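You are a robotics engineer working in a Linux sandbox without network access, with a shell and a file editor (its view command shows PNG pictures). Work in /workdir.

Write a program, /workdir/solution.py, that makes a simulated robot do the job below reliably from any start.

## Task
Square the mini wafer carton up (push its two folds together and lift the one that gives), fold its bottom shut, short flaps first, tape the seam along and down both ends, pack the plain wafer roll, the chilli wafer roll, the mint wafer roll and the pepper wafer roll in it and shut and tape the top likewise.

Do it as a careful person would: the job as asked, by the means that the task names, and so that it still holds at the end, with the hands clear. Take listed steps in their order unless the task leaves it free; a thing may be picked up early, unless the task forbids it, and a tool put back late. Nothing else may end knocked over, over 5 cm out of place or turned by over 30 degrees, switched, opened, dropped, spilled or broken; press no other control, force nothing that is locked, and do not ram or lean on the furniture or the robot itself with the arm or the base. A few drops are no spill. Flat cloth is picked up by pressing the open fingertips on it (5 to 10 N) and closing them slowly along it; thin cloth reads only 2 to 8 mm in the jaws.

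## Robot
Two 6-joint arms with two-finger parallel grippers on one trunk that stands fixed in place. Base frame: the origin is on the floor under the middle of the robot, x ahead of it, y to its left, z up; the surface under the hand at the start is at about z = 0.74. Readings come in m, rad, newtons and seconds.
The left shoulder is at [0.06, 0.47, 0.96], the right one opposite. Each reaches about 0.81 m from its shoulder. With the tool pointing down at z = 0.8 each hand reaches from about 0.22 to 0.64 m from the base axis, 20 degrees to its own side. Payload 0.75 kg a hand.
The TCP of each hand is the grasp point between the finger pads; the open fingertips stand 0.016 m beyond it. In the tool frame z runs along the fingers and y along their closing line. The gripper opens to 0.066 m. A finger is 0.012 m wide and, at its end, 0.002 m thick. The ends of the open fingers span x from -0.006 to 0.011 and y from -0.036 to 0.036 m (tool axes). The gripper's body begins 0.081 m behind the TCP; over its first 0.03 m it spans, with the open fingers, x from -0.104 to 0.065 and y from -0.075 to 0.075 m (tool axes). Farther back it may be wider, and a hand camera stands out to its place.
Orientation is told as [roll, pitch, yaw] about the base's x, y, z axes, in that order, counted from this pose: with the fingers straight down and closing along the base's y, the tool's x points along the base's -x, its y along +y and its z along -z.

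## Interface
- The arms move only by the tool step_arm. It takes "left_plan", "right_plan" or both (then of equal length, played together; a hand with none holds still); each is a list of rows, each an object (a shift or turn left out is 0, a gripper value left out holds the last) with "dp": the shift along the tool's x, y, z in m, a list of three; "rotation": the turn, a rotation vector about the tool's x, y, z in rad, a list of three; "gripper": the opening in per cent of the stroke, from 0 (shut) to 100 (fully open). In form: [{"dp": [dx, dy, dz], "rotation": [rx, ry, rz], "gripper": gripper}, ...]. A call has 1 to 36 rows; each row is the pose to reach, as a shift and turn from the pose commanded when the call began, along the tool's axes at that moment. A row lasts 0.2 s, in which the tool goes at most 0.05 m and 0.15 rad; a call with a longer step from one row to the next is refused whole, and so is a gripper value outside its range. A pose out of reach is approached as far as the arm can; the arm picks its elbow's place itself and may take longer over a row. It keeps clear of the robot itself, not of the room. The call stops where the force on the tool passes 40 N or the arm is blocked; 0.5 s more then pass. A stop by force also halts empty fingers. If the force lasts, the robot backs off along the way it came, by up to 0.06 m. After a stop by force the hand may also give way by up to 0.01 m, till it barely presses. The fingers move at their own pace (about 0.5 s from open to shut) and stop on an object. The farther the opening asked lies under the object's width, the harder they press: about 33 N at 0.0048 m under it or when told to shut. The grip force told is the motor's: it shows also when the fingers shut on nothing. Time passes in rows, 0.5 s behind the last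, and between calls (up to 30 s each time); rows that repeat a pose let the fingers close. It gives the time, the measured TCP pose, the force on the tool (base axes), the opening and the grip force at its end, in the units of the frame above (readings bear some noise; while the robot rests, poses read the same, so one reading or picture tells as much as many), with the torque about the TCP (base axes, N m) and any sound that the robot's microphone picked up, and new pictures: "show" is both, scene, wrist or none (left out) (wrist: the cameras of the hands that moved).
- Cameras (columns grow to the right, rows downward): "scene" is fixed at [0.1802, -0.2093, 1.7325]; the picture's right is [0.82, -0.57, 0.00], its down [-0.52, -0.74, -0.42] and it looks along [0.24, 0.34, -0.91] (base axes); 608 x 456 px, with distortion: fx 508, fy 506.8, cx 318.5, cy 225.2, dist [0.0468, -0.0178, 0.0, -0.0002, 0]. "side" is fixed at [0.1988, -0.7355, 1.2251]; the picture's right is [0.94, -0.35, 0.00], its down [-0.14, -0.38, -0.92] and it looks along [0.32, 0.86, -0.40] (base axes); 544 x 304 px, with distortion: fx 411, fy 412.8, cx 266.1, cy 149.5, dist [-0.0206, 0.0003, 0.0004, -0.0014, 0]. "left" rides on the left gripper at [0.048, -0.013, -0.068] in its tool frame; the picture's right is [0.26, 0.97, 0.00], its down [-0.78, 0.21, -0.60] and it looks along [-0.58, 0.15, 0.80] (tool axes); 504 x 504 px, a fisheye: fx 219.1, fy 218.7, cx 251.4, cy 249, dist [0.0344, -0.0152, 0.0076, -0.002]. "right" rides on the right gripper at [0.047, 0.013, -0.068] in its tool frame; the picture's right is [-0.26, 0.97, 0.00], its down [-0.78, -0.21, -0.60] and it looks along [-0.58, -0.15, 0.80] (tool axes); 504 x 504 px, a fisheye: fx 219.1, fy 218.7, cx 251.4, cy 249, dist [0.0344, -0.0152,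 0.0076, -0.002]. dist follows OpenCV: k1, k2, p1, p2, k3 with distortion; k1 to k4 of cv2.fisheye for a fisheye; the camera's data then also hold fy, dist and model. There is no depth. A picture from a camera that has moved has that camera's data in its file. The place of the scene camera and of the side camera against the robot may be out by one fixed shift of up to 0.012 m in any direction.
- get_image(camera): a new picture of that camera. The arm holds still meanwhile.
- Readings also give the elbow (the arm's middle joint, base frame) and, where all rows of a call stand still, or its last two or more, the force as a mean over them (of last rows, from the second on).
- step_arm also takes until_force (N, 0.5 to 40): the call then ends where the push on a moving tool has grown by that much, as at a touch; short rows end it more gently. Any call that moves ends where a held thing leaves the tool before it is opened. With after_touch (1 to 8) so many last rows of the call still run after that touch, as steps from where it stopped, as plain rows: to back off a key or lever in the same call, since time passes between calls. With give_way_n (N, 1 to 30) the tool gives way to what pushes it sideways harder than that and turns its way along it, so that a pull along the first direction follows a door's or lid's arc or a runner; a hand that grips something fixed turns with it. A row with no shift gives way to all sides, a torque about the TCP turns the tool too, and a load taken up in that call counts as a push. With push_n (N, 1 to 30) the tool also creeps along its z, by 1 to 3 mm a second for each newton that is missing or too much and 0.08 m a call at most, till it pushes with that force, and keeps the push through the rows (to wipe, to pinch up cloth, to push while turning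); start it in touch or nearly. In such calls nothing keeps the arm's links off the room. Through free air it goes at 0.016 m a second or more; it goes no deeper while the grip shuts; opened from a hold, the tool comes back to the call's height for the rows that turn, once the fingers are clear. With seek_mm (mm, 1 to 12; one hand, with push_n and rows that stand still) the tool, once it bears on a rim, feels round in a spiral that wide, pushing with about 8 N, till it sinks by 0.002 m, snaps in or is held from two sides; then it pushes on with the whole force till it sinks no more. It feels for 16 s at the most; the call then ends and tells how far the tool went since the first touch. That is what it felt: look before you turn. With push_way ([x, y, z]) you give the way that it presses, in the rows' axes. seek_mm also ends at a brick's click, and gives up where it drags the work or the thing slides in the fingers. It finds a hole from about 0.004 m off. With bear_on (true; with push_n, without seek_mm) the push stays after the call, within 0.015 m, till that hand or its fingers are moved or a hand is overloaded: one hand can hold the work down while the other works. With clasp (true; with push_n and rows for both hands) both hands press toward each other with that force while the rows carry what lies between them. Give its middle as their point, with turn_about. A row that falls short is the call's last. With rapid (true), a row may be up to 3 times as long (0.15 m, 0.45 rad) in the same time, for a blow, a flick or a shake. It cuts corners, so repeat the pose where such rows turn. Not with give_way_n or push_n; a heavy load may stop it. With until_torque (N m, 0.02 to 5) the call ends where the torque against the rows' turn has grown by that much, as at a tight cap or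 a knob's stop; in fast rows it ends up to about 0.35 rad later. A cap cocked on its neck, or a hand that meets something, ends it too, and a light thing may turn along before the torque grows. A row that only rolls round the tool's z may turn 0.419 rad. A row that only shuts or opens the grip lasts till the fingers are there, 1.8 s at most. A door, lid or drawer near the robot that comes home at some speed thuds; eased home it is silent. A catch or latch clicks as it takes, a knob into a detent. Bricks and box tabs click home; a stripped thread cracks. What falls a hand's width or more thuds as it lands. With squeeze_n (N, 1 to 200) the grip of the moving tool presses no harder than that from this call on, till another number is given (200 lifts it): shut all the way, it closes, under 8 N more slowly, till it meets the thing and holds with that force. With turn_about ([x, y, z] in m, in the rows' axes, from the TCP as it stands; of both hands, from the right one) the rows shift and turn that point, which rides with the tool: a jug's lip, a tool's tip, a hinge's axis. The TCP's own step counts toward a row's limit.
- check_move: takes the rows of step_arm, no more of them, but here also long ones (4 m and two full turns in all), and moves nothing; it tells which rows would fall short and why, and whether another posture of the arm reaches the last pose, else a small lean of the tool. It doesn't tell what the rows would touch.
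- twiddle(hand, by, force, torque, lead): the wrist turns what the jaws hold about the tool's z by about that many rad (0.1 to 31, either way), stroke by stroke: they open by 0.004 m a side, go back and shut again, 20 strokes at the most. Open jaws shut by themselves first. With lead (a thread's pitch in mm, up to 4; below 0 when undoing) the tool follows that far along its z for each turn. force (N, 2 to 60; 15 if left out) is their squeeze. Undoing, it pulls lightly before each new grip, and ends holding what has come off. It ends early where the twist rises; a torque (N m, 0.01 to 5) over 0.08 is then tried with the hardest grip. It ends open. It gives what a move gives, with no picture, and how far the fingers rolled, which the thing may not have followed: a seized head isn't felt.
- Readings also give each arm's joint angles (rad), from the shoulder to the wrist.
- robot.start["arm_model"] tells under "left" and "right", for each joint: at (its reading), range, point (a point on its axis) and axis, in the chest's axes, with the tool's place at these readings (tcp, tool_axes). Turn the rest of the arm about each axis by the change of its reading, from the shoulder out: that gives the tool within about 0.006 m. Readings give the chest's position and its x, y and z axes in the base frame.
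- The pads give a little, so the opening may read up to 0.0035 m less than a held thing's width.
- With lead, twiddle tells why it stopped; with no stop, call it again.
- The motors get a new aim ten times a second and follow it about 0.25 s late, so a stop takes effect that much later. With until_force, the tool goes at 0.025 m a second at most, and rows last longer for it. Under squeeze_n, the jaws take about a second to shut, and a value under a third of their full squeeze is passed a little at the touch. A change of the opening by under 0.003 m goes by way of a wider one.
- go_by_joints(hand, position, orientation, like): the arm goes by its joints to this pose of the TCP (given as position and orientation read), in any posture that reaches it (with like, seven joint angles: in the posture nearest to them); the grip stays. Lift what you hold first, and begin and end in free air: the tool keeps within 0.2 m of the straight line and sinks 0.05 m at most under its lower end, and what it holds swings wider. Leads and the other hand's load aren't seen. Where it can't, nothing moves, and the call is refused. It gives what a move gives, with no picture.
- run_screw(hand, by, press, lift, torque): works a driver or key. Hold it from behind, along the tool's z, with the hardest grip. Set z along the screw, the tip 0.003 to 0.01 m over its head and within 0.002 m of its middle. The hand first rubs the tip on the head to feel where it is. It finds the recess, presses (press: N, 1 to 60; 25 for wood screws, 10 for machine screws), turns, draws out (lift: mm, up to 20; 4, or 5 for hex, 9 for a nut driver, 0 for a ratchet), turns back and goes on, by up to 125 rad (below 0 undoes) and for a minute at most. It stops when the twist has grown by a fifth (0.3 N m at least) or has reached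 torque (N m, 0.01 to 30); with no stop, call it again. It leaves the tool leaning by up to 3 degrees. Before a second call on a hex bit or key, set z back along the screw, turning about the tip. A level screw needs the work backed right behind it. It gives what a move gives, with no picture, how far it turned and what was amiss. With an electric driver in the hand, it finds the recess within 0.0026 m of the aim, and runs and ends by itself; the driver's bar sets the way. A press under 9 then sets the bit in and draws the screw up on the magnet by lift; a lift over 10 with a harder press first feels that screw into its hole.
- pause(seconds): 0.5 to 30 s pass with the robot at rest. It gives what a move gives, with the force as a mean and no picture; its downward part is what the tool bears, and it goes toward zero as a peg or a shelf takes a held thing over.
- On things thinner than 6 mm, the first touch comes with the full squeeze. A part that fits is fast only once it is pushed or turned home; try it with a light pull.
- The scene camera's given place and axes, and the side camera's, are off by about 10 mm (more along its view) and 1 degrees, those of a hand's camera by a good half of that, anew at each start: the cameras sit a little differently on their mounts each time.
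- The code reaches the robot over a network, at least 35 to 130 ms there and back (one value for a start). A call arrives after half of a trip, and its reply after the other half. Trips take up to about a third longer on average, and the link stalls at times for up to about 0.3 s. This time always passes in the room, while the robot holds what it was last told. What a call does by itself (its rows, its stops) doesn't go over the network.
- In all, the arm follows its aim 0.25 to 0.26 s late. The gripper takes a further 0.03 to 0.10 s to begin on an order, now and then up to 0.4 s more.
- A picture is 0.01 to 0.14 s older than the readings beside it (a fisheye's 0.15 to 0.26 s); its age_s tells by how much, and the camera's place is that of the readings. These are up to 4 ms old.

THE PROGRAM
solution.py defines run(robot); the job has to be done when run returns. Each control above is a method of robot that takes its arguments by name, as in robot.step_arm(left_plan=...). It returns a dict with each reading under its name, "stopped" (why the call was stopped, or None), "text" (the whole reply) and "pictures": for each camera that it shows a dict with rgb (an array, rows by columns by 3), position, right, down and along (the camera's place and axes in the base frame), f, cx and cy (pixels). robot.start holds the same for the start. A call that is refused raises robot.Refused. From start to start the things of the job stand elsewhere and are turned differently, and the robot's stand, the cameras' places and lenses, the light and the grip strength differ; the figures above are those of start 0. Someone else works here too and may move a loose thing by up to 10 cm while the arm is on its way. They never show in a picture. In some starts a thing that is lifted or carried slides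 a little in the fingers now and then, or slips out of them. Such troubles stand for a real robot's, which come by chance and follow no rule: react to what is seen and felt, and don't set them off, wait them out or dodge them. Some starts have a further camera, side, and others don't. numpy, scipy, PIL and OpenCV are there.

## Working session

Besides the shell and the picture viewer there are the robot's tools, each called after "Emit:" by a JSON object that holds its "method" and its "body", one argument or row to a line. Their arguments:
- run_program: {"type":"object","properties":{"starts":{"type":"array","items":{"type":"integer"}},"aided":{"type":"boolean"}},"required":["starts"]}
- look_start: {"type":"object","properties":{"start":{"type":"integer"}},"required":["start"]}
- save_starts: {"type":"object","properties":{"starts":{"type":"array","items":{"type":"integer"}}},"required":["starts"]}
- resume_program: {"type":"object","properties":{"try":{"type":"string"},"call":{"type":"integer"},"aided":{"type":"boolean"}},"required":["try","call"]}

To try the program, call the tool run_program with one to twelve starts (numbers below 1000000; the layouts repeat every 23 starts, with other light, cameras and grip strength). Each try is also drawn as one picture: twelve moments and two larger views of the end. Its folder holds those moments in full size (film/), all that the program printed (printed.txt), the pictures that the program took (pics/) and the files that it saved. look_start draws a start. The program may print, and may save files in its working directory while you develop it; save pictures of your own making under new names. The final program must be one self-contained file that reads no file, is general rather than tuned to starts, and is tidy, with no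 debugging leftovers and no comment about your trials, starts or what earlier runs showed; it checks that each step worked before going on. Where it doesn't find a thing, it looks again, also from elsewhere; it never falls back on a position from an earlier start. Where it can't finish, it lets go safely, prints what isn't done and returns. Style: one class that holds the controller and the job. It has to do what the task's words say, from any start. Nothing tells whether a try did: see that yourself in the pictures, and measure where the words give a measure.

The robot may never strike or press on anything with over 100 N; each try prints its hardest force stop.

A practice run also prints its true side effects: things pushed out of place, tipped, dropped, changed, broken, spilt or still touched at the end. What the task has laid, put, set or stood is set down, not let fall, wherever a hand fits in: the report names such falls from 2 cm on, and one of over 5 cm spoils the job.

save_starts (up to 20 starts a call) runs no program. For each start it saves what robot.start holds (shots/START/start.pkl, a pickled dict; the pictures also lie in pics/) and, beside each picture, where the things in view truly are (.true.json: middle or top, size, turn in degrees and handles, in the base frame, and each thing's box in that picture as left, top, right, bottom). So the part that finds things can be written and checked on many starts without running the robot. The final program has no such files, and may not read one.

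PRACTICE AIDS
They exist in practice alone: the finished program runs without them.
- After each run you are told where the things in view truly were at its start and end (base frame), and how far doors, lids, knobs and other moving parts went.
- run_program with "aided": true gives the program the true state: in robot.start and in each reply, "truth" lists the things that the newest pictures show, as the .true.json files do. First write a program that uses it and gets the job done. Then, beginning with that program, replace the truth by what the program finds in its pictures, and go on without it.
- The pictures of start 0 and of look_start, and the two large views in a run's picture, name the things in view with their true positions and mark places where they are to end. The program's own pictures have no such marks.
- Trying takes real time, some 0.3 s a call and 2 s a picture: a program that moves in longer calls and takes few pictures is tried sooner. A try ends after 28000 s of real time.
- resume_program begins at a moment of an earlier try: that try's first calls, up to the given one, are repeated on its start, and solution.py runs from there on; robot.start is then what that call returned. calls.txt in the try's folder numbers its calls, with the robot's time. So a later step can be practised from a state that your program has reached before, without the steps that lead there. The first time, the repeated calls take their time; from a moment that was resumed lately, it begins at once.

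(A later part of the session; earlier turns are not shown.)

```bash
cd /workdir; cat src/0_head.py src/1_motion.py
```

```text
"""Square up the mini wafer carton, shut and tape its bottom, pack four rolls, shut and tape its top.

Lengths are in metres, forces in newtons, joint angles in radians and all other angles in degrees.
A pose is (position, axes); a row of a motion is (position, axes, jaw gap or None).
"""
import contextlib
import math

import cv2
import numpy as np
from scipy import sparse
from scipy.spatial.transform import Rotation

X, Y, Z = np.eye(3)
HANDS = ('left', 'right')
SIDE = {'left': 1, 'right': -1}
TABLE = 0.74

# The arms; the left one mirrors the right one.
SHOULDER = np.array([0.06, -0.47, 0.96])
MIRROR = np.diag([1.0, -1.0, 1.0])
TOOL_DOWN = np.diag([-1.0, 1.0, -1.0])
UPPER_ARM, FOREARM, HAND, ELBOW_BEND = 0.3059, 0.3, 0.1997, 0.1974
JOINT_LOW = np.array([-3.054, -1.815, 0.035, -3.054, -1.832, -3.054])
JOINT_HIGH = np.array([3.054, 1.221, 3.106, 3.054, 2.199, 3.054])
JOINT_STIFFNESS = np.array([150.0, 230.0, 220.0, 55.0, 75.0, 10.0])
STROKE, TIP = 0.066, 0.016
FINGER = np.array([(x, y, 0.019) for x in (-0.006, 0.004) for y in (-0.002, 0.005)]
                  + [(x, y, -0.06) for x in (-0.028, 0.028) for y in (-0.001, 0.034)])
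HAND_HULL = np.array(
    [(0, y, TIP) for y in (-0.035, 0, 0.035)] + [(x, y, -0.035) for x in (-0.012, 0.012) for y in (-0.048, 0.048)]
    + [(x, y, z) for x in (-0.028, 0.028) for y in (-0.075, -0.03, 0.03, 0.075) for z in (-0.081, -0.111)]
    + [(x, y, z) for x in (-0.104, -0.065) for y in (-0.022, 0.022) for z in (-0.096, -0.13)]
    + [(0.065, y, -0.066) for y in (-0.025, 0.025)]
    + [(x, y, -0.2) for x in (-0.035, 0.035) for y in (-0.035, 0.035)])
CALIBRATION_POSTURES = np.array([
    (-0.07, 0.44, 1.82, 1.02, 1.16, -1.89), (1.33, -0.23, 2.15, -0.96, 0.85, -2.74),
    (1.52, 0.97, 0.56, -0.65, 1.82, -0.33), (1.36, -0.01, 2.26, -1.29, 0.82, 0.33),
    (0.84, 1.03, 0.50, 0.61, 1.59, 1.85), (-0.01, 0.05, 2.11, 1.01, 1.28, 2.09),
    (0.85, 0.20, 1.45, 0.30, 1.15, 0.60)])

# The carton: inner length and width, flap length, the card's thickness, and the hinges' heights over its middle.
LENGTH, WIDTH, FLAP, CARD = 0.24, 0.145, 0.073, 0.0036
LONG_HINGE, SHORT_HINGE = 0.041, 0.037
END = LENGTH / 2 + CARD
RIM, FLAT = 0.002, 10
FLAPS = ('near', 'far', 'left', 'right')
CLOSING_SITE, PACKING_SITE = (0.366, -0.05), (0.366, 0.015)
TAPING_SITE, TURNING_SITE = (0.383, -0.094, 144), (0.385, -0.04, 90)
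ASIDE_SITES = (0.37, 0.04, 150), (0.39, 0.04, 90), (0.42, -0.06, 90)
ROLLS, ROLL_RADIUS = ('plain', 'chilli', 'mint', 'pepper'), 0.025

# Colours: the range of hue, and the saturations at which a pixel begins to count and counts in full.
COLOURS = {'card': (24, 100, 0.12, 0.26), 'red': (-30, 24, 0.14, 0.3), 'label': (26, 48, 0.45, 0.6),
           'plain': (50, 95, 0.55, 0.8), 'chilli': (-15, 24, 0.5, 0.9),
           'mint': (110, 175, 0.25, 0.55), 'pepper': (190, 260, 0.22, 0.45)}


def sin(angle):
    return math.sin(math.radians(angle))


def cos(angle):
    return math.cos(math.radians(angle))


def unit(vector):
    return np.asarray(vector, float) / np.linalg.norm(vector)


def heading(angle):
    return np.array([cos(angle), sin(angle), 0.0])


def rotation(vector):
    return Rotation.from_rotvec(vector).as_matrix()


def rotation_vector(matrix):
    return Rotation.from_matrix(matrix).as_rotvec()


def turn(axis, angle):
    return rotation(unit(axis) * math.radians(angle))


def about_y(radians):
    c, s = math.cos(radians), math.sin(radians)
    return np.array([[c, 0, s], [0, 1, 0], [-s, 0, c]])


def about_z(radians):
    c, s = math.cos(radians), math.sin(radians)
    return np.array([[c, -s, 0], [s, c, 0], [0, 0, 1]])


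def frame(along, x):
    """Tool axes with the fingers pointing `along` and the tool's x as near to `x` as can be."""
    along = unit(along)
    x = unit(x - along * (x @ along))
    return np.column_stack([x, np.cross(along, x), along])


def tip_at(point, axes, gap=None):
    return point - axes[:, 2] * TIP, axes, gap


def hand_outline(row):
    """Points on the backs of a hand's fingers and round its body."""
    position, axes, gap = row
    backs = [(x, side * (gap / 2 + 0.002 + 0.27 * back), TIP - back)
             for x in (-0.012, 0.012) for side in (-1, 1) for back in np.linspace(0, 0.08, 9)]
    return position + np.vstack([backs, HAND_HULL[7:]]) @ axes.T


def between(start, end, count):
    """`count` evenly spaced poses after `start`, the last one at `end`."""
    swing = rotation_vector(end[1] @ start[1].T)
    return [(start[0] + (end[0] - start[0]) * k / count, rotation(swing * k / count) @ start[1])
            for k in range(1, count + 1)]


def distance(a, b):
    """The shift (m) and the turn (rad) between two poses."""
    return np.linalg.norm(a[0] - b[0]), np.linalg.norm(rotation_vector(a[1] @ b[1].T))


def forward(hand, q):
    elbow = SHOULDER + about_z(q[0]) @ about_y(q[1] + ELBOW_BEND)[:, 2] * UPPER_ARM
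    forearm = about_z(q[0]) @ about_y(q[1] + q[2])
    axes = forearm @ about_z(q[3]) @ about_y(q[4]) @ about_z(q[5])
    position = elbow + forearm[:, 2] * FOREARM + axes[:, 2] * HAND
    return (MIRROR @ position, MIRROR @ axes @ MIRROR) if hand == 'left' else (position, axes)


def inverse(hand, pose, near=None):
    """The joint angles for a pose (those nearest to `near`, if given), or None beyond the arm's length."""
    position, axes = (MIRROR @ pose[0], MIRROR @ pose[1] @ MIRROR) if hand == 'left' else pose[:2]
    wrist = position - axes[:, 2] * HAND - SHOULDER
    bend = (wrist @ wrist - UPPER_ARM ** 2 - FOREARM ** 2) / (2 * UPPER_ARM * FOREARM)
    if abs(bend) > 1:
        return None
    elbow, waist = math.acos(bend), math.atan2(wrist[1], wrist[0])
    shoulder = (math.atan2(math.hypot(wrist[0], wrist[1]), wrist[2])
                - math.atan2(FOREARM * math.sin(elbow), UPPER_ARM + FOREARM * bend))
    rest = (about_z(waist) @ about_y(shoulder + elbow)).T @ axes
    q = np.array([waist, shoulder - ELBOW_BEND, elbow + ELBOW_BEND, math.atan2(rest[1, 2], rest[0, 2]),
                  math.acos(np.clip(rest[2, 2], -1, 1)), math.atan2(rest[2, 1], -rest[2, 0])])
    if near is None:
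        return q
    options = np.array([q, q * [1, 1, 1, 1, -1, 1] + [0, 0, 0, math.pi, 0, math.pi]])
    options = near + (options - near + math.pi) % math.tau - math.pi
    return options[np.abs(options - near).sum(axis=1).argmin()]


def jacobian(hand, q):
    position, axes = forward(hand, q)
    columns = []
    for nudge in np.eye(6) * 1e-5:
        moved, turned = forward(hand, q + nudge)
        spin = turned @ axes.T
        columns.append([*(moved - position), spin[2, 1], spin[0, 2], spin[1, 0]])
    return np.array(columns).T / 1e-5


def joint_lag(q, way):
    """How far the soft joints come to rest behind their command, having last moved `way` (-1 to 1)."""
    lever = UPPER_ARM * math.sin(q[1] + ELBOW_BEND) + 0.6 * FOREARM * math.sin(q[1] + q[2]) + 0.01
    rising = np.array([3.2, 1.2 - 14 * lever, 3.4, 3.0, 3.5, 3.3])
    falling = np.array([-2.9, -15 - 82 * lever, -13.6, -3.0, -3.7, -3.3])
    return (rising + falling + way * (rising - falling)) / 2000


def ramp(values, low, high):
    return np.clip((values - low) / (high - low), 0, 1)


def slab(centre, *half_edges):
    """The corners of a block."""
    corners = np.array([centre], float)
    for edge in half_edges:
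        corners = np.vstack([corners + edge, corners - edge])
    return corners


def disc(centre, first, second, half_height):
    """Points round both rims of a cylinder."""
    angles = np.linspace(0, math.tau, 24, endpoint=False)[:, None]
    rim = centre + np.cos(angles) * first + np.sin(angles) * second
    return np.vstack([rim + half_height, rim - half_height])


# The tape gun in its own frame: handle, roll, hub and the tape's run to the roller.
GUN_PARTS = [(slab((X + Y) * 0.001, X * 0.065, Y * 0.0105, Z * 0.015), 'red'),
             (disc(np.array([0.125, 0.0275, 0]), X * 0.054, Y * 0.054, Z * 0.025), 'card'),
             (disc(np.array([0.125, 0.0275, 0.025]), X * 0.0355, Y * 0.0355, Z * 0.001), 'red'),
             (slab(np.array([0.198, 0.003, 0]), np.array([0.024, -0.046, 0]), Z * 0.025), 'card')]
# Seen from its other side, it also shows the hub's back and a grey plate.
GUN_BACK = [(GUN_PARTS[2][0] * [1, 1, -1], 'red'),
            (np.array([(x, y, -0.028) for x, y in ((0.049, 0.039), (0.154, 0.039), (0.234, -0.027), (0.229, -0.038),
                                                   (0.049, -0.016))]), None)]
ROLLER, ROLLER_RADIUS = np.array([0.23, -0.03, 0]), 0.015
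GUN_GRASP, GUN_MIDDLE, GUN_WEIGHT = 0.04, 0.089, 3.4


class CartonJob:
    """The arms' controller, the vision and the job. A step that fails raises RuntimeError."""

    def __init__(self, robot):
        self.robot = robot
        self.reply = robot.start
        self.offset = {hand: np.zeros(6) for hand in HANDS}
        self.sent, self.aim, self.joints, self.way, self.push, self.anchored = {}, {}, {}, {}, {}, {}
        self.told_mount = {}
        for hand in HANDS:
            self.take_over(hand)
            position, axes = self.read_pose(hand)
            place, view = self.told_camera(robot.start['pictures'][hand])
            self.told_mount[hand] = axes.T @ (place - position), axes.T @ view
        self.mount = dict(self.told_mount)
        self.white = {}
        self.load = {hand: np.zeros((0, 3)) for hand in HANDS}
        self.sounds = ''
        self.leaflet_foot = 0.62
        self.box, self.outcomes = None, []
        self.put_down = {}
        self.gun = self.gun_place = self.held = None
        self.gun_taken = self.strip_laid = False
        self.rolls, self.packed, self.misses = {}, {}, []
        self.long_flaps_set = False
        self.taped = set()
        self.squarings = self.strips = 0

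    # ------------------------------------------------------------------ moving the arms

    def read_pose(self, hand):
        axes = Rotation.from_euler('xyz', self.reply[hand + '_orientation']).as_matrix() @ TOOL_DOWN
        return np.array(self.reply[hand + '_position']), axes

    def read_joints(self, hand):
        return np.delete(np.array(self.reply[hand + '_joint angles']), 2)

    def pose(self, hand):
        """Where the tool truly is."""
        return forward(hand, self.read_joints(hand) + self.offset[hand])

    def tip(self, hand):
        position, axes = self.pose(hand)
        return position + axes[:, 2] * TIP

    def gap(self, hand):
        return self.reply[hand + '_finger_gap']

    def holding(self, hand):
        return len(self.load[hand]) > 0

    def take_over(self, hand):
        """Go on from where the arm stands; its command is unknown until it next goes by its joints."""
        self.sent[hand], self.aim[hand] = self.read_pose(hand), self.pose(hand)
        self.joints[hand] = self.read_joints(hand)
        self.way[hand], self.push[hand], self.anchored[hand] = np.zeros(6), np.zeros(3), False

    def solve(self, hand, pose, near=None, margin=0.0):
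        """The joint readings that truly put the tool at a pose, or None if it is out of reach."""
        q = inverse(hand, pose, None if near is None else near + self.offset[hand])
        if q is None:
            return None
        q = q - self.offset[hand]
        return q if min((q - JOINT_LOW).min(), (JOINT_HIGH - q).min()) >= margin else None

    @staticmethod
    def wrist(hand, row):
        """The way from the shoulder to the wrist."""
        return row[0] - row[1][:, 2] * HAND - SHOULDER * [1, -SIDE[hand], 1]

    def leeway(self, hand, rows):
        """How far the joints keep from their limits through some rows; minus infinity where the arm can't follow."""
        postures = [self.solve(hand, row) for row in rows]
        if any(q is None for q in postures) or np.abs(np.diff(postures, axis=0)).max() > 1.5:
            return -np.inf
        return min((postures - JOINT_LOW).min(), (JOINT_HIGH - postures).min(), np.abs(postures)[:, 4].min())

    def call(self, control, **arguments):
        try:
            self.reply = getattr(self.robot, control)(**arguments)
        except self.robot.Refused as refusal:
            raise RuntimeError(f'the robot refused a move ({refusal})') from refusal
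        self.sounds += ' '.join(line for line in self.reply['text'].split('\n') if 'heard' in line)

    def commands(self, hand, track, push, rise):
        """For each row: the command that makes up for the joints' lag and adds the push, and the arm's state."""
        q, way, rows = self.joints[hand], self.way[hand], []
        for k, row in enumerate(track):
            goal = self.solve(hand, row, q)
            if goal is None or np.abs(goal - q).max() > 0.8:
                raise RuntimeError(f'the {hand} arm does not reach {np.round(row[0], 3)}')
            way, q = np.clip(way + (goal - q) / 0.002, -1, 1), goal
            force = self.push[hand] + (push - self.push[hand]) * min(1, (k + 1) / rise)
            give = jacobian(hand, q)[:3].T @ force / JOINT_STIFFNESS if force.any() else 0
            rows.append((forward(hand, q + joint_lag(q, way) + give), row[:2], q, way, row[2]))
        return rows

    def play(self, tracks, push=None, rise=None, hold=1, **options):
        """Run one list of rows for each hand. `push` (a force for each hand) builds up over `rise` rows and stays."""
        count = max(map(len, tracks.values()))
        push = {hand: np.array((push or {}).get(hand, self.push[hand]), float) for hand in tracks}
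        plans = {hand: self.commands(hand, track + track[-1:] * (count + hold - len(track)), push[hand], rise or count)
                 for hand, track in tracks.items()}
        rows, last = [], dict(self.sent)
        for k in range(count + hold):
            spans = np.array([distance(last[hand], plan[k][0]) for hand, plan in plans.items()])
            pieces = max(1, math.ceil((spans / (0.049, 0.147)).max()))
            lines = {hand: between(last[hand], plan[k][0], pieces) for hand, plan in plans.items()}
            rows += [{hand: (lines[hand][j], *plans[hand][k][1:]) for hand in plans} for j in range(pieces)]
            last = {hand: plan[k][0] for hand, plan in plans.items()}
        self.push.update(push)
        for first in range(0, len(rows), 36):
            chunk, arguments = rows[first:first + 36], dict(options)
            for hand in plans:
                position, axes = self.sent[hand]
                arguments[hand + '_plan'] = [
                    {'dp': (axes.T @ (command[0] - position)).tolist(),
                     'rotation': rotation_vector(axes.T @ command[1]).tolist(),
                     **({} if gap is None else {'gripper': float(np.clip(100 * gap / STROKE, 0, 100))})}
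                    for command, *_, gap in (row[hand] for row in chunk)]
            self.call('step_arm', **arguments)
            for hand in plans:
                self.sent[hand], self.aim[hand], self.joints[hand], self.way[hand] = chunk[-1][hand][:4]
            if self.reply['stopped']:
                for hand in HANDS:
                    self.take_over(hand)
                raise RuntimeError(self.reply['stopped'])

    def move(self, goals, speed=0.025, spin=0.1, rows=1, **options):
        """Straight lines through one row, or a list of rows, for each hand; `speed` and `spin` are per row."""
        goals = {hand: goal if isinstance(goal, list) else [goal] for hand, goal in goals.items()}
        tracks, last = {hand: [] for hand in goals}, dict(self.aim)
        for k in range(max(map(len, goals.values()))):
            leg = {hand: goal[min(k, len(goal) - 1)] for hand, goal in goals.items()}
            spans = np.array([distance(last[hand], row) for hand, row in leg.items()])
            count = max(rows, math.ceil((spans / (speed, spin)).max() - 1e-6))
            for hand, row in leg.items():
                tracks[hand] += [(*pose, row[2]) for pose in between(last[hand], row, count)]
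            last = leg
        self.play(tracks, **options)

    def shift(self, shifts, **options):
        self.move({hand: (self.aim[hand][0] + by, self.aim[hand][1], None) for hand, by in shifts.items()}, **options)

    def sweep(self, row_at, keys, rows, hands=HANDS, **options):
        """Follow `row_at(hand, *key)` while the key glides through `keys`, in `rows` rows from each to the next."""
        keys = np.array(keys, float)
        steps = [a + (b - a) * k / rows for a, b in zip(keys, keys[1:]) for k in range(1, rows + 1)]
        self.play({hand: [row_at(hand, *key) for key in [keys[0]] + steps] for hand in hands}, **options)

    def grip(self, hand, gap, **options):
        self.play({hand: [(*self.aim[hand], gap)]}, hold=3, **options)

    def let_go(self, hand, gap):
        self.load[hand] = np.zeros((0, 3))
        self.grip(hand, gap, squeeze_n=200)

    def press(self, push, rows=4):
        self.play({hand: [(*self.aim[hand], None)] * rows for hand in push}, push=push, hold=2)

    def release(self, shifts, **options):
        self.shift(shifts, push=dict.fromkeys(shifts, np.zeros(3)), rise=1, **options)

    def clearance(self, hand, pose):
        """How far a hand and its load keep from the table's things, the deck, the leaflet and the other hand."""
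        points = pose[0] + np.vstack([HAND_HULL, self.load[hand]]) @ pose[1].T
        x, _, z = points.T
        other = self.aim['left' if hand == 'right' else 'right']
        room = [z - 0.8, np.maximum(x - 0.165, z - 0.835), (self.leaflet_foot - x) * sin(60) + (z - TABLE) * cos(60),
                np.linalg.norm(points - other[0] + other[1][:, 2] * 0.08, axis=1) - 0.11]
        return np.array([part.min() for part in room] + [self.apart(self.box, points) if self.box else 1])

    def allowed(self, hand, rows):
        """Whether the arm can follow some rows without coming nearer to the robot's body than the robot lets it."""
        if self.leeway(hand, rows) < 0:
            return False
        position, axes = self.sent[hand]
        plan = [{'dp': (axes.T @ (place - position)).tolist(), 'rotation': rotation_vector(axes.T @ turned).tolist()}
                for place, turned in (forward(hand, self.solve(hand, row)) for row in rows)]
        return "robot's body" not in self.robot.check_move(**{hand + '_plan': plan})['text']

    def route(self, hand, goal):
        """Joint postures that lead to the goal's through free air."""
        start = self.joints[hand]

        def room(q):
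            return self.clearance(hand, forward(hand, q + self.offset[hand]))

        def free(a, b):
            needed = np.minimum(0.025, np.minimum(room(a), room(b)) - 0.003)
            shares = np.linspace(0, 1, 3 + int(np.abs(b - a).max() / 0.05))[1:-1]
            return all((room(a + (b - a) * share) >= needed).all() for share in shares)

        def raised(q, height):
            position, axes = forward(hand, q + self.offset[hand])
            lifted = self.solve(hand, (position + Z * height, axes), q, 0.02)
            return q - [0, 2 * height, 0, 0, 0, 0] if lifted is None else lifted

        rest = self.solve(hand, self.rest_pose(hand))
        detours = [[]] + [[raised(start, a), raised(goal, b)][(a == 0):2 - (b == 0)] for a, b in (
            (0, 0.05), (0.05, 0), (0.05, 0.05), (0, 0.11), (0.11, 0), (0.11, 0.11), (0.18, 0.18))]
        detours += [[rest], [raised(start, 0.08), rest, raised(goal, 0.08)], [raised(start, 0.2), rest, raised(goal, 0.2)]]
        for detour in detours:
            stops = [start, *detour, goal]
            if all(free(a, b) for a, b in zip(stops, stops[1:])):
                return stops
        raise RuntimeError(f'the {hand} arm finds no free way')

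    def travel(self, goals, hold=1):
        """Go through free air to a row for each hand."""
        tracks = {}
        for hand, row in goals.items():
            goal = self.solve(hand, row)
            if goal is None:
                raise RuntimeError(f'the {hand} arm does not reach {np.round(row[0], 3)}')
            stops, tracks[hand] = self.route(hand, goal), []
            for a, b in zip(stops, stops[1:]):
                shift, swing = distance(forward(hand, a), forward(hand, b))
                count = math.ceil(max(shift / 0.04, swing / 0.13, np.abs(b - a).max() / 0.17, 1))
                tracks[hand] += [(*forward(hand, a + (b - a) * k / count + self.offset[hand]), row[2])
                                 for k in range(1, count + 1)]
        self.play(tracks, push={hand: self.push[hand] * self.holding(hand) for hand in goals}, hold=hold)
        for hand in goals:
            if not self.anchored[hand]:
                q = self.joints[hand]
                position, axes = self.sent[hand] = forward(hand, q + joint_lag(q, self.way[hand]))
                self.call('go_by_joints', hand=hand, position=position.tolist(), like=np.insert(q, 2, 0).tolist(),
                          orientation=Rotation.from_matrix(axes @ TOOL_DOWN).as_euler('xyz').tolist())
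                self.anchored[hand] = not self.reply['stopped']

    @staticmethod
    def rest_pose(hand, gap=None):
        return np.array([0.3, SIDE[hand] * 0.42, 1.05]), TOOL_DOWN, gap
```

```bash
cd /workdir; cat src/6_tape.py src/8_job.py
```

```text
    # ------------------------------------------------------------------ taping

    def lift_row(self, gun, angle, up=0.0, gap=None):
        """The hand over the gun's handle, `angle` along the arc on which the gun's nose stays on the table.
        It is turned against the handle as far as the wrist's range asks."""
        origin, axes = self.gun_frame(gun)

        def pose(yaw, angle):
            arc = (heading(yaw) * (1 - cos(angle)) + Z * sin(angle)) * 0.2
            return origin + axes[:, 0] * GUN_GRASP + arc + Z * (up - 0.003), frame(-Z, heading(yaw))

        yaw = next((yaw for yaw in gun['yaw'] - np.arange(30)
                    if self.leeway('right', [pose(yaw, 0), pose(yaw, 50)]) > 0.04), gun['yaw'])
        return *pose(yaw, angle), gap

    def find_gun(self):
        """Look for the gun. Where someone else has moved it, that is its place from now on."""
        last, (origin, axes) = self.gun, self.gun_frame(self.gun)
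        self.gun = self.search('right', 'tape gun', self.fit_gun, origin + axes[:, 0] * 0.05)
        if not self.gun_taken and self.gun_astray(last, 0.022, 10):
            self.gun_place = self.gun

    def gun_astray(self, place, shift=0.033, swing=22):
        """Whether the gun's middle lies more than `shift` from a place, or is turned by more than `swing`."""
        poses = [(origin + axes[:, 0] * GUN_MIDDLE, axes) for origin, axes in map(self.gun_frame, (self.gun, place))]
        return bool((np.array(distance(*poses)) > (shift, math.radians(swing))).any())

    def grasp_gun(self, row, squeeze):
        """Shut the right hand on the handle at a row, having seen from above that the gun still lies there."""
        position, axes, _ = row
        self.travel({'right': (position + Z * 0.12, axes, STROKE)})
        seen, fitting = self.fit([self.snap('right')], self.lying_gun, self.gun, {'x': 0.02, 'y': 0.02, 'yaw': 5})
        moved = distance(self.gun_frame(seen), self.gun_frame(self.gun))[0]
        self.note('gun', moved, fitting)
        if fitting < 0.7 or moved > 0.01:
            raise RuntimeError('the gun has moved')
        self.move({'right': (position + Z * 0.06, axes, None)})
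        self.move({'right': row}, speed=0.01, hold=2, until_force=14)
        self.grip('right', 0, squeeze_n=squeeze)
        if not 0.016 < self.gap('right') < 0.03:
            self.let_go('right', STROKE)
            raise RuntimeError('the handle is not between the fingers')
        self.gun_taken = True

    def lay_gun(self, rows):
        """Lay the held gun in its place along some rows, and see that it lies there."""
        self.travel({'right': (rows[0][0] + Z * 0.07, *rows[0][1:])})
        self.move({'right': rows}, speed=0.012, push={'right': 0 * Z}, hold=2)
        self.let_go('right', 0.05)
        self.gun = self.gun_place
        self.shift({'right': Z * 0.14})
        self.find_gun()
        self.gun_taken = self.gun_astray(self.gun_place)

    def tail_row(self, gun, way, lean=0, angle=0, up=0.0):
        """The hand round the gun's tail, `angle` along the arc on which the gun's nose stays on the table.
        It faces one `way` or the other, and its fingers `lean` toward the nose."""
        (origin, axes), ahead = self.gun_frame(gun), heading(gun['yaw'])
        return (origin - axes[:, 0] * 0.038 + (ahead * (1 - cos(angle)) + Z * sin(angle)) * 0.28 + Z * up,
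                frame(ahead * sin(lean) - Z * cos(lean), ahead * way), None)

    def tail_rows(self, way, lean):
        """Rows that draw the gun up by its tail until it hangs, and rows that lay it in its place the right side up."""
        start, upright = self.tail_row(self.gun, way, lean), self.tail_row(self.gun, way, up=0.32)
        out = self.wrist('right', upright) * [1, 1, 0]
        hanging = upright[0] + unit(out) * np.clip(np.linalg.norm(out), 0.27, 0.44) - out, upright[1]
        return ([start] + [(*pose, None) for pose in between(start, hanging, 8)],
                [self.tail_row(self.gun_place, -way if self.gun['roll'] else way, min(32, angle * 0.55), angle, 0.012)
                 for angle in range(80, -1, -10)])

    def make_way(self):
        """Find the dropped gun, and slide the carton aside if the gun lies by it or does not show."""
        try:
            self.find_gun()
        except RuntimeError:
            self.bring_to(ASIDE_SITES[0])
        else:
            handle = self.lying_gun(self.gun)[0][0]
            if self.apart(self.box, handle) > 0.11:
                return
            self.bring_to(max(ASIDE_SITES, key=lambda site: self.apart(
                {**self.box, **dict(zip(('x', 'y', 'yaw'), site))}, handle)))
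        self.find_gun()

    def recover_gun(self):
        """Take a dropped gun up by its tail, let it hang, and lay it in its place again."""
        def merit(option):
            up, down = self.tail_rows(*option)
            room = min(self.clearance('right', row)[[1, 2, 4]].min() for row in up)
            return min(room, 0.02) + 0.1 * min(self.leeway('right', up), self.leeway('right', down), 0.1) \
                - 0.0001 * abs(option[1])

        self.make_way()
        if not self.gun_astray(self.gun_place):
            self.gun_taken = False
            return
        options = sorted(((way, lean) for way in (1, -1) for lean in range(-45, 46, 15)), key=merit, reverse=True)
        up, down = self.tail_rows(*next((option for option in options
                                         if self.allowed('right', self.tail_rows(*option)[0][::-4])), options[0]))
        self.grasp_gun(up[0], 12)
        self.load['right'] = slab(Z * 0.15, X * 0.05, Y * 0.06, Z * 0.13)
        self.put_down['right'] = 'lay_gun', down
        self.move({'right': up}, speed=0.012, push={'right': Z * GUN_WEIGHT}, hold=4)
        self.check('hanging')
        self.grip('right', 0, squeeze_n=200)
        self.lay_gun(down)

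    def hold_gun(self, held):
        origin, axes = self.gun_frame(held)
        self.held = held
        self.load['right'] = np.vstack([part[::3] for part, _ in self.gun_parts(held)] + [origin + axes @ ROLLER])

    def see_held_gun(self, give=1):
        """Measure how the gun sits in the right hand's fingers, which it may pry open by about `give` degrees."""
        if not 0.016 < self.gap('right') < 0.032:
            raise RuntimeError('the gun is not in the hand')
        shot = self.snap('right')
        position, axes = forward('right', shot['q'] + self.offset['right'])

        def parts(gun):
            return [(position + part @ axes.T, colour) for part, colour in self.gun_parts(gun)[1:]]

        held, fitting = self.fit([shot], parts, self.held, {
            'x': 0.01, 'z': 0.01, 'pitch': 8, 'y': 0.002, 'yaw': give, 'roll': give})
        self.hold_gun(held)
        self.note('held', fitting, *self.load['right'][-1], self.held['pitch'], self.held['yaw'], self.held['roll'])
        if fitting < 0.7 or self.held['pitch'] > (-42 if give == 1 else -25):
            raise RuntimeError('the gun does not sit well in the hand')

    def take_gun(self):
        """Grasp the handle and lift it, so that the gun swings in the fingers until its tail meets the hand."""
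        self.find_gun()
        self.put_down['right'] = 'lay_gun', [self.lift_row(self.gun_place, angle) for angle in range(50, -1, -10)]
        self.grasp_gun(self.lift_row(self.gun, 0), 18)
        self.hold_gun(dict(x=-GUN_GRASP * cos(51), y=0, z=-GUN_GRASP * sin(51), yaw=0, pitch=-51, roll=180))
        self.move({'right': [self.lift_row(self.gun, angle) for angle in range(10, 51, 10)]}, speed=0.015,
                  push={'right': Z * GUN_WEIGHT})
        self.grip('right', 0, squeeze_n=200)
        self.move({'right': self.lift_row(self.gun, 50, 0.08)}, hold=2)
        self.see_held_gun()

    def top(self):
        return self.box_frame(self.box)[0] + Z * (LONG_HINGE + CARD / 2)

    def roller_row(self, along, up, lean, twist=0, skew=0):
        """The row that has the gun's roller `along` the seam and `up` over the top, with the handle leaning ahead
        and `skew` to the seam. `twist` turns the wrist on, to make up for the give of the wrist and the fingers."""
        ahead, way = heading(self.box['yaw']), heading(self.box['yaw'] + skew)
        nose, roll = -Z * cos(lean) - way * sin(lean), Z * sin(lean) - way * cos(lean)
        origin, held = self.gun_frame(self.held)
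        axes = np.column_stack([nose, roll, np.cross(nose, roll)]) @ held.T
        return (self.top() + ahead * along + Z * up - axes @ (origin + held @ ROLLER),
                axes @ about_z(math.radians(twist)), None)

    def roll_tape(self, keys, push=0, speed=0.008):
        """Take the roller through some (along, up, lean, twist). Gives how many rips of tape were heard."""
        before = self.sounds.count('rip')
        self.move({'right': [self.roller_row(*key) for key in keys]}, speed, 0.05, push={'right': Z * GUN_WEIGHT + push},
                  rise=3)
        return self.sounds.count('rip') - before

    def hold_seam(self):
        """Press both long flaps shut with the left hand, a fingertip on each."""
        ahead = heading(self.box['yaw'])

        def row(hand, angle, up):
            return tip_at(self.top() + ahead * 0.04 + Z * (0.055 * cos(angle) + up),
                          frame(-ahead * sin(35) - Z * cos(35), -Z), WIDTH - 0.002 - 0.11 * sin(angle))

        self.approach_box(lambda hand: row(hand, 50, 0.06), ['left'])
        self.sweep(row, [(50, 0.06), (50, 0.008)], 4, ['left'])
        self.sweep(row, [(50, 0.008), (60, 0.005), (72, 0.003), (90, 0.002)], 2, ['left'], push={'left': -Z * 12})
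        self.press({'left': -Z * 14})
        self.feel_shut('left')

    def hold_edge(self):
        """Hold the carton down at its far edge, out of the gun's way."""
        ahead, far = heading(self.box['yaw']), heading(self.box['yaw'] - 90)
        axes, spot = frame(-heading(80) * sin(50) - Z * cos(50), Z), self.top() + far * 0.058
        self.release({'left': Z * 0.05 + ahead * 0.02})
        self.move({'left': (self.aim['left'][0] + Y * 0.08 + Z * 0.03, self.aim['left'][1], 0)})
        self.move({'left': [tip_at(spot + Z * 0.05 + (far + ahead) * 0.03, axes), tip_at(spot + Z * 0.02, axes)]})
        self.move({'left': tip_at(spot + Z * 0.004, axes)}, speed=0.004, push={'left': -Z * 14})

    def tape_first_end(self):
        """Press the roller on the right end wall, harder until the tape rips off the roll, and roll it down and up.
        Tells whether tape was drawn on the way down."""
        push, wall, passes = heading(self.box['yaw']) * 5, END + ROLLER_RADIUS, []

        def press(twist, up):
            return self.roll_tape([(twist / 5000 - wall, up, -18, twist)], push, 0.004)

        self.roll_tape([(-wall - 0.03, 0.03, -15), (-wall - 0.015, -0.025, -18)], speed=0.015)
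        for twist in range(3, 22, 3):
            if press(twist, -0.025) or passes:
                passes.append(press(twist + 2, -0.045))
                if passes[-1] or len(passes) > 3:
                    break
        self.note('first', twist, passes)
        if not passes:
            raise RuntimeError('the tape does not take on the first end')
        self.note('up', press(twist + 2, -0.005))
        self.roll_tape([(-wall - 0.012, 0.03, -8), (0.008 - END, 0.028, 8)], speed=0.006)
        return any(passes)

    def tape_along(self):
        """Roll along the seam; half way, the left hand makes way for the gun."""
        self.see_held_gun()
        rips = self.roll_tape([(0.008 - END, ROLLER_RADIUS, 8)], -Z * 6, 0.004)
        rips += self.roll_tape([(-0.015, ROLLER_RADIUS, 3)], -Z * 6)
        self.hold_edge()
        rips += self.roll_tape([(0.03, ROLLER_RADIUS, 11), (END - 0.003, ROLLER_RADIUS, 14)], -Z * 6)
        self.note('along', rips)
        return rips > 3

    def tape_last_end(self):
        """Press the roller on the left end wall and roll it down. The gun yields in the fingers, so it is looked at
        and aimed anew for each harder press. Tells whether tape was drawn on the way down."""
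        push, wall, passes = -heading(self.box['yaw']) * 5, END + ROLLER_RADIUS, []

        def press(harder, *heights):
            return self.roll_tape([(wall - 0.002 - 0.001 * harder, up, 64 - 3 * ramp(-up, 0.046, 0.058), -5 - harder, 3)
                                   for up in heights], push, 0.004)

        def roll_down(harder):
            rips = press(harder, -0.026, -0.046)
            self.see_held_gun(8)
            position, axes = self.pose('right')
            short = (position + axes @ self.load['right'][-1] - self.top())[2] + 0.045
            self.note('short', short)
            self.check('down')
            return rips + (press(harder, -0.05 - min(short, 0.01)) if short > 0 else 0)

        self.roll_tape([(END + 0.005, 0.027, 20), (wall + 0.008, 0.02, 55, 0, 3), (wall + 0.012, -0.012, 64, 0, 3)])
        for harder in range(9):
            ripped = press(harder, -0.024 if passes else -0.014)
            self.see_held_gun(8)
            if ripped or passes:
                passes.append(roll_down(harder))
                self.check('end')
                if passes[-1] or len(passes) > 2:
                    break
        self.note('last', harder, passes, self.gap('right'), self.clearance('right', self.pose('right'))[1])
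        return any(passes)

    def cut_tape(self):
        """Draw the gun away from the left end wall until the tape snaps."""
        wall, before = END + ROLLER_RADIUS, self.sounds.count('snap')
        self.roll_tape([(wall + 0.015, -0.042, 57), (wall + 0.05, -0.03, 45)])
        for key in ((wall + 0.07, -0.02, 38), (wall + 0.08, -0.005, 33), (wall + 0.09, 0.02, 30), (wall + 0.09, 0.05, 25)):
            self.roll_tape([key])
            if self.sounds.count('snap') > before:
                break
        self.note('rips', 'snap', self.sounds.count('snap') - before, key)
        self.roll_tape([(wall + 0.06, 0.07, 20)], speed=0.02)

    def tape_seam(self):
        """Draw one strip up the right end, along the seam and down the left end, and cut it."""
        self.travel({'right': self.roller_row(-END - 0.065, 0.06, -5)})
        self.hold_seam()
        self.expect(dict.fromkeys(FLAPS, 90), {})
        self.see_held_gun()
        laid = [self.tape_first_end(), self.tape_along()]
        unstrained = self.held
        laid.append(self.tape_last_end())
        self.strips += 1
        self.strip_laid = all(laid) or self.strips > 2
        self.hold_gun({**self.held, 'yaw': unstrained['yaw'], 'roll': unstrained['roll'], 'y': unstrained['y']})
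        self.cut_tape()
        self.release({'left': Y * 0.05 + Z * 0.08})
        self.travel({'left': self.rest_pose('left', STROKE)})
        self.roll_tape([(0.05, 0.08, 10), (-END - 0.015, 0.07, 0)], speed=0.03)

    def tape_ends(self, height):
        """A spot in the middle of each end wall: its place, the way the tape runs there and the hands that see it."""
        middle = np.array([self.box['x'], self.box['y'], height])
        return [(middle + heading(self.box['yaw']) * SIDE[hand] * END, Z, [hand]) for hand in HANDS]

    def tape_run(self):
        """Spots all along the seam and down both ends; rather than go on adding strips, shorter ends will do."""
        along, top = heading(self.box['yaw']), self.top()
        return ([(top + along * run, along, HANDS) for run in np.linspace(-0.108, 0.108, 9)]
                + self.tape_ends(top[2] - 0.014) + self.tape_ends(top[2] - (0.03 if self.strips > 2 else 0.048)))

    def find_tape(self, *runs):
        """The number of the first run of spots that shows tape at every spot, or None."""
        across = heading(self.box['yaw'] - 90)

        def shows(shot, spot, way):
            points = self.grid(spot - across * 0.056 - way * 0.004, across * 0.002, way * 0.002, 57, 5)
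            tints = np.diff(np.log(self.sample(shot, points) + 8.0), axis=-1)
            middle, *sides = (np.median(tints[:, first:first + 11], axis=(0, 1)) for first in (23, 0, 46))
            return np.linalg.norm(sides - middle, axis=1).min() > 0.05

        for lean, bearing in ((60, -15), (50, 10), (66, -35)):
            shots = self.look(HANDS, self.box_frame(self.box)[0], 0.32, lean, bearing)
            runs = [[(spot, way, hands) for spot, way, hands in run
                     if not any(shows(shot, spot, way) for shot in shots if shot['hand'] in hands)] for run in runs]
            self.note('bare', [[np.round((spot - self.top()) * 1000).tolist() for spot, *_ in run] for run in runs])
            if [] in runs:
                return runs.index([])
        return None


    # ------------------------------------------------------------------ the job

    def retreat(self):
        """Stop pressing, draw the hands back into free air, and put back what they hold."""
        for hand in HANDS:
            if self.holding(hand):
                with contextlib.suppress(RuntimeError):
                    self.grip(hand, 0)
                if self.gap(hand) < 0.012:
                    self.let_go(hand, 0)
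            position, axes = self.aim[hand]
            for shift in (Z * 0.02 - axes[:, 2] * 0.02 * (not self.holding(hand)), Z * max(0.01, 0.95 - position[2])):
                with contextlib.suppress(RuntimeError):
                    self.release({hand: shift})
        for hand in HANDS:
            if self.holding(hand):
                self.set_down(hand)
            self.travel({hand: self.rest_pose(hand, STROKE)})

    def set_down(self, hand):
        method, way = self.put_down[hand]
        getattr(self, method)(way)

    def achieve(self, task, step, done, tries):
        """Repeat a step until its result is seen; after trouble, draw back and look at the carton again."""
        trouble = None
        for attempt in range(tries + 1):
            try:
                if trouble:
                    self.retreat()
                    if self.box:
                        self.find_box()
                trouble = None
                if done():
                    self.mark(task)
                    return True
                if attempt < tries:
                    step()
            except RuntimeError as error:
                trouble = error
                print(f'Trouble while trying to {task}: {trouble}.')
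        self.mark(task)
        return False

    def erect(self):
        """The next step from a flat carton to one that stands square."""
        if self.box['shear'] > 77:
            self.stand_up()
        elif self.box['shear'] > FLAT or self.placed_well():
            self.square_up()
        else:
            self.slide_flat()

    def stands_at(self, x, y, yaw):
        return math.hypot(self.box['x'] - x, self.box['y'] - y) < 0.015 and abs(self.box['yaw'] - yaw) < 4

    def bring_to(self, site):
        for _ in range(4):
            if self.stands_at(*site):
                return
            self.turn_box(*site)
        raise RuntimeError('the carton does not go where it is turned to')

    def centre_box(self):
        """Bring a carton that has strayed back to where both hands can work on it."""
        if abs(self.box['x'] - 0.366) > 0.035 or abs(self.box['y'] + 0.02) > 0.07 or abs(self.box['yaw'] - 90) > 12:
            self.bring_to((*CLOSING_SITE, 90))

    def tape(self, face):
        """The next step toward a taped seam: put a dropped gun back, lay a strip of tape, or look at that strip."""
        if self.gun_taken:
            self.recover_gun()
        elif not self.strip_laid:
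            if not self.long_flaps_set:
                self.shut_flaps()
            self.bring_to(TAPING_SITE)
            self.take_gun()
            self.tape_seam()
            self.set_down('right')
            self.find_box()
        else:
            self.bring_to(TURNING_SITE)
            if self.find_tape(self.tape_run()) is not None:
                self.taped.add(face)
                self.strips = 0
            self.strip_laid = False

    def stages(self):
        """For each stage of the job: its name, its step, the test of its result and how often it may be tried."""
        def closing(face):
            return [(f'fold the short {face} flaps', self.crease_short_flaps,
                     lambda: min(self.box['left'], self.box['right']) > 40, 3),
                    (f'fold the long {face} flaps', self.shut_flaps, lambda: self.long_flaps_set, 5),
                    (f'tape the {face}', lambda: self.tape(face), lambda: face in self.taped, 16)]

        def packing(name):
            return f'pack the {name} roll', lambda: self.pack(name), lambda: name in self.see_packed(), 6

        return [('find the things', lambda: self.survey(self.calibrate()), lambda: len(self.rolls) == len(ROLLS), 3),
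                ('square the carton up', self.erect, lambda: self.box['roll'] == 90, 10),
                *closing('bottom'),
                ('turn the carton over', self.turn_over, self.turned_over, 3),
                *map(packing, ROLLS),
                *closing('top')]

    def work(self):
        stages = self.stages()
        while stages and self.achieve(*stages[0]):
            stages.pop(0)
        with contextlib.suppress(RuntimeError):
            self.retreat()
        print('Not done: ' + ', '.join(task for task, *_ in stages) + '.' if stages else 'The carton is packed and taped.')


def run(robot):
    CartonJob(robot).work()
```

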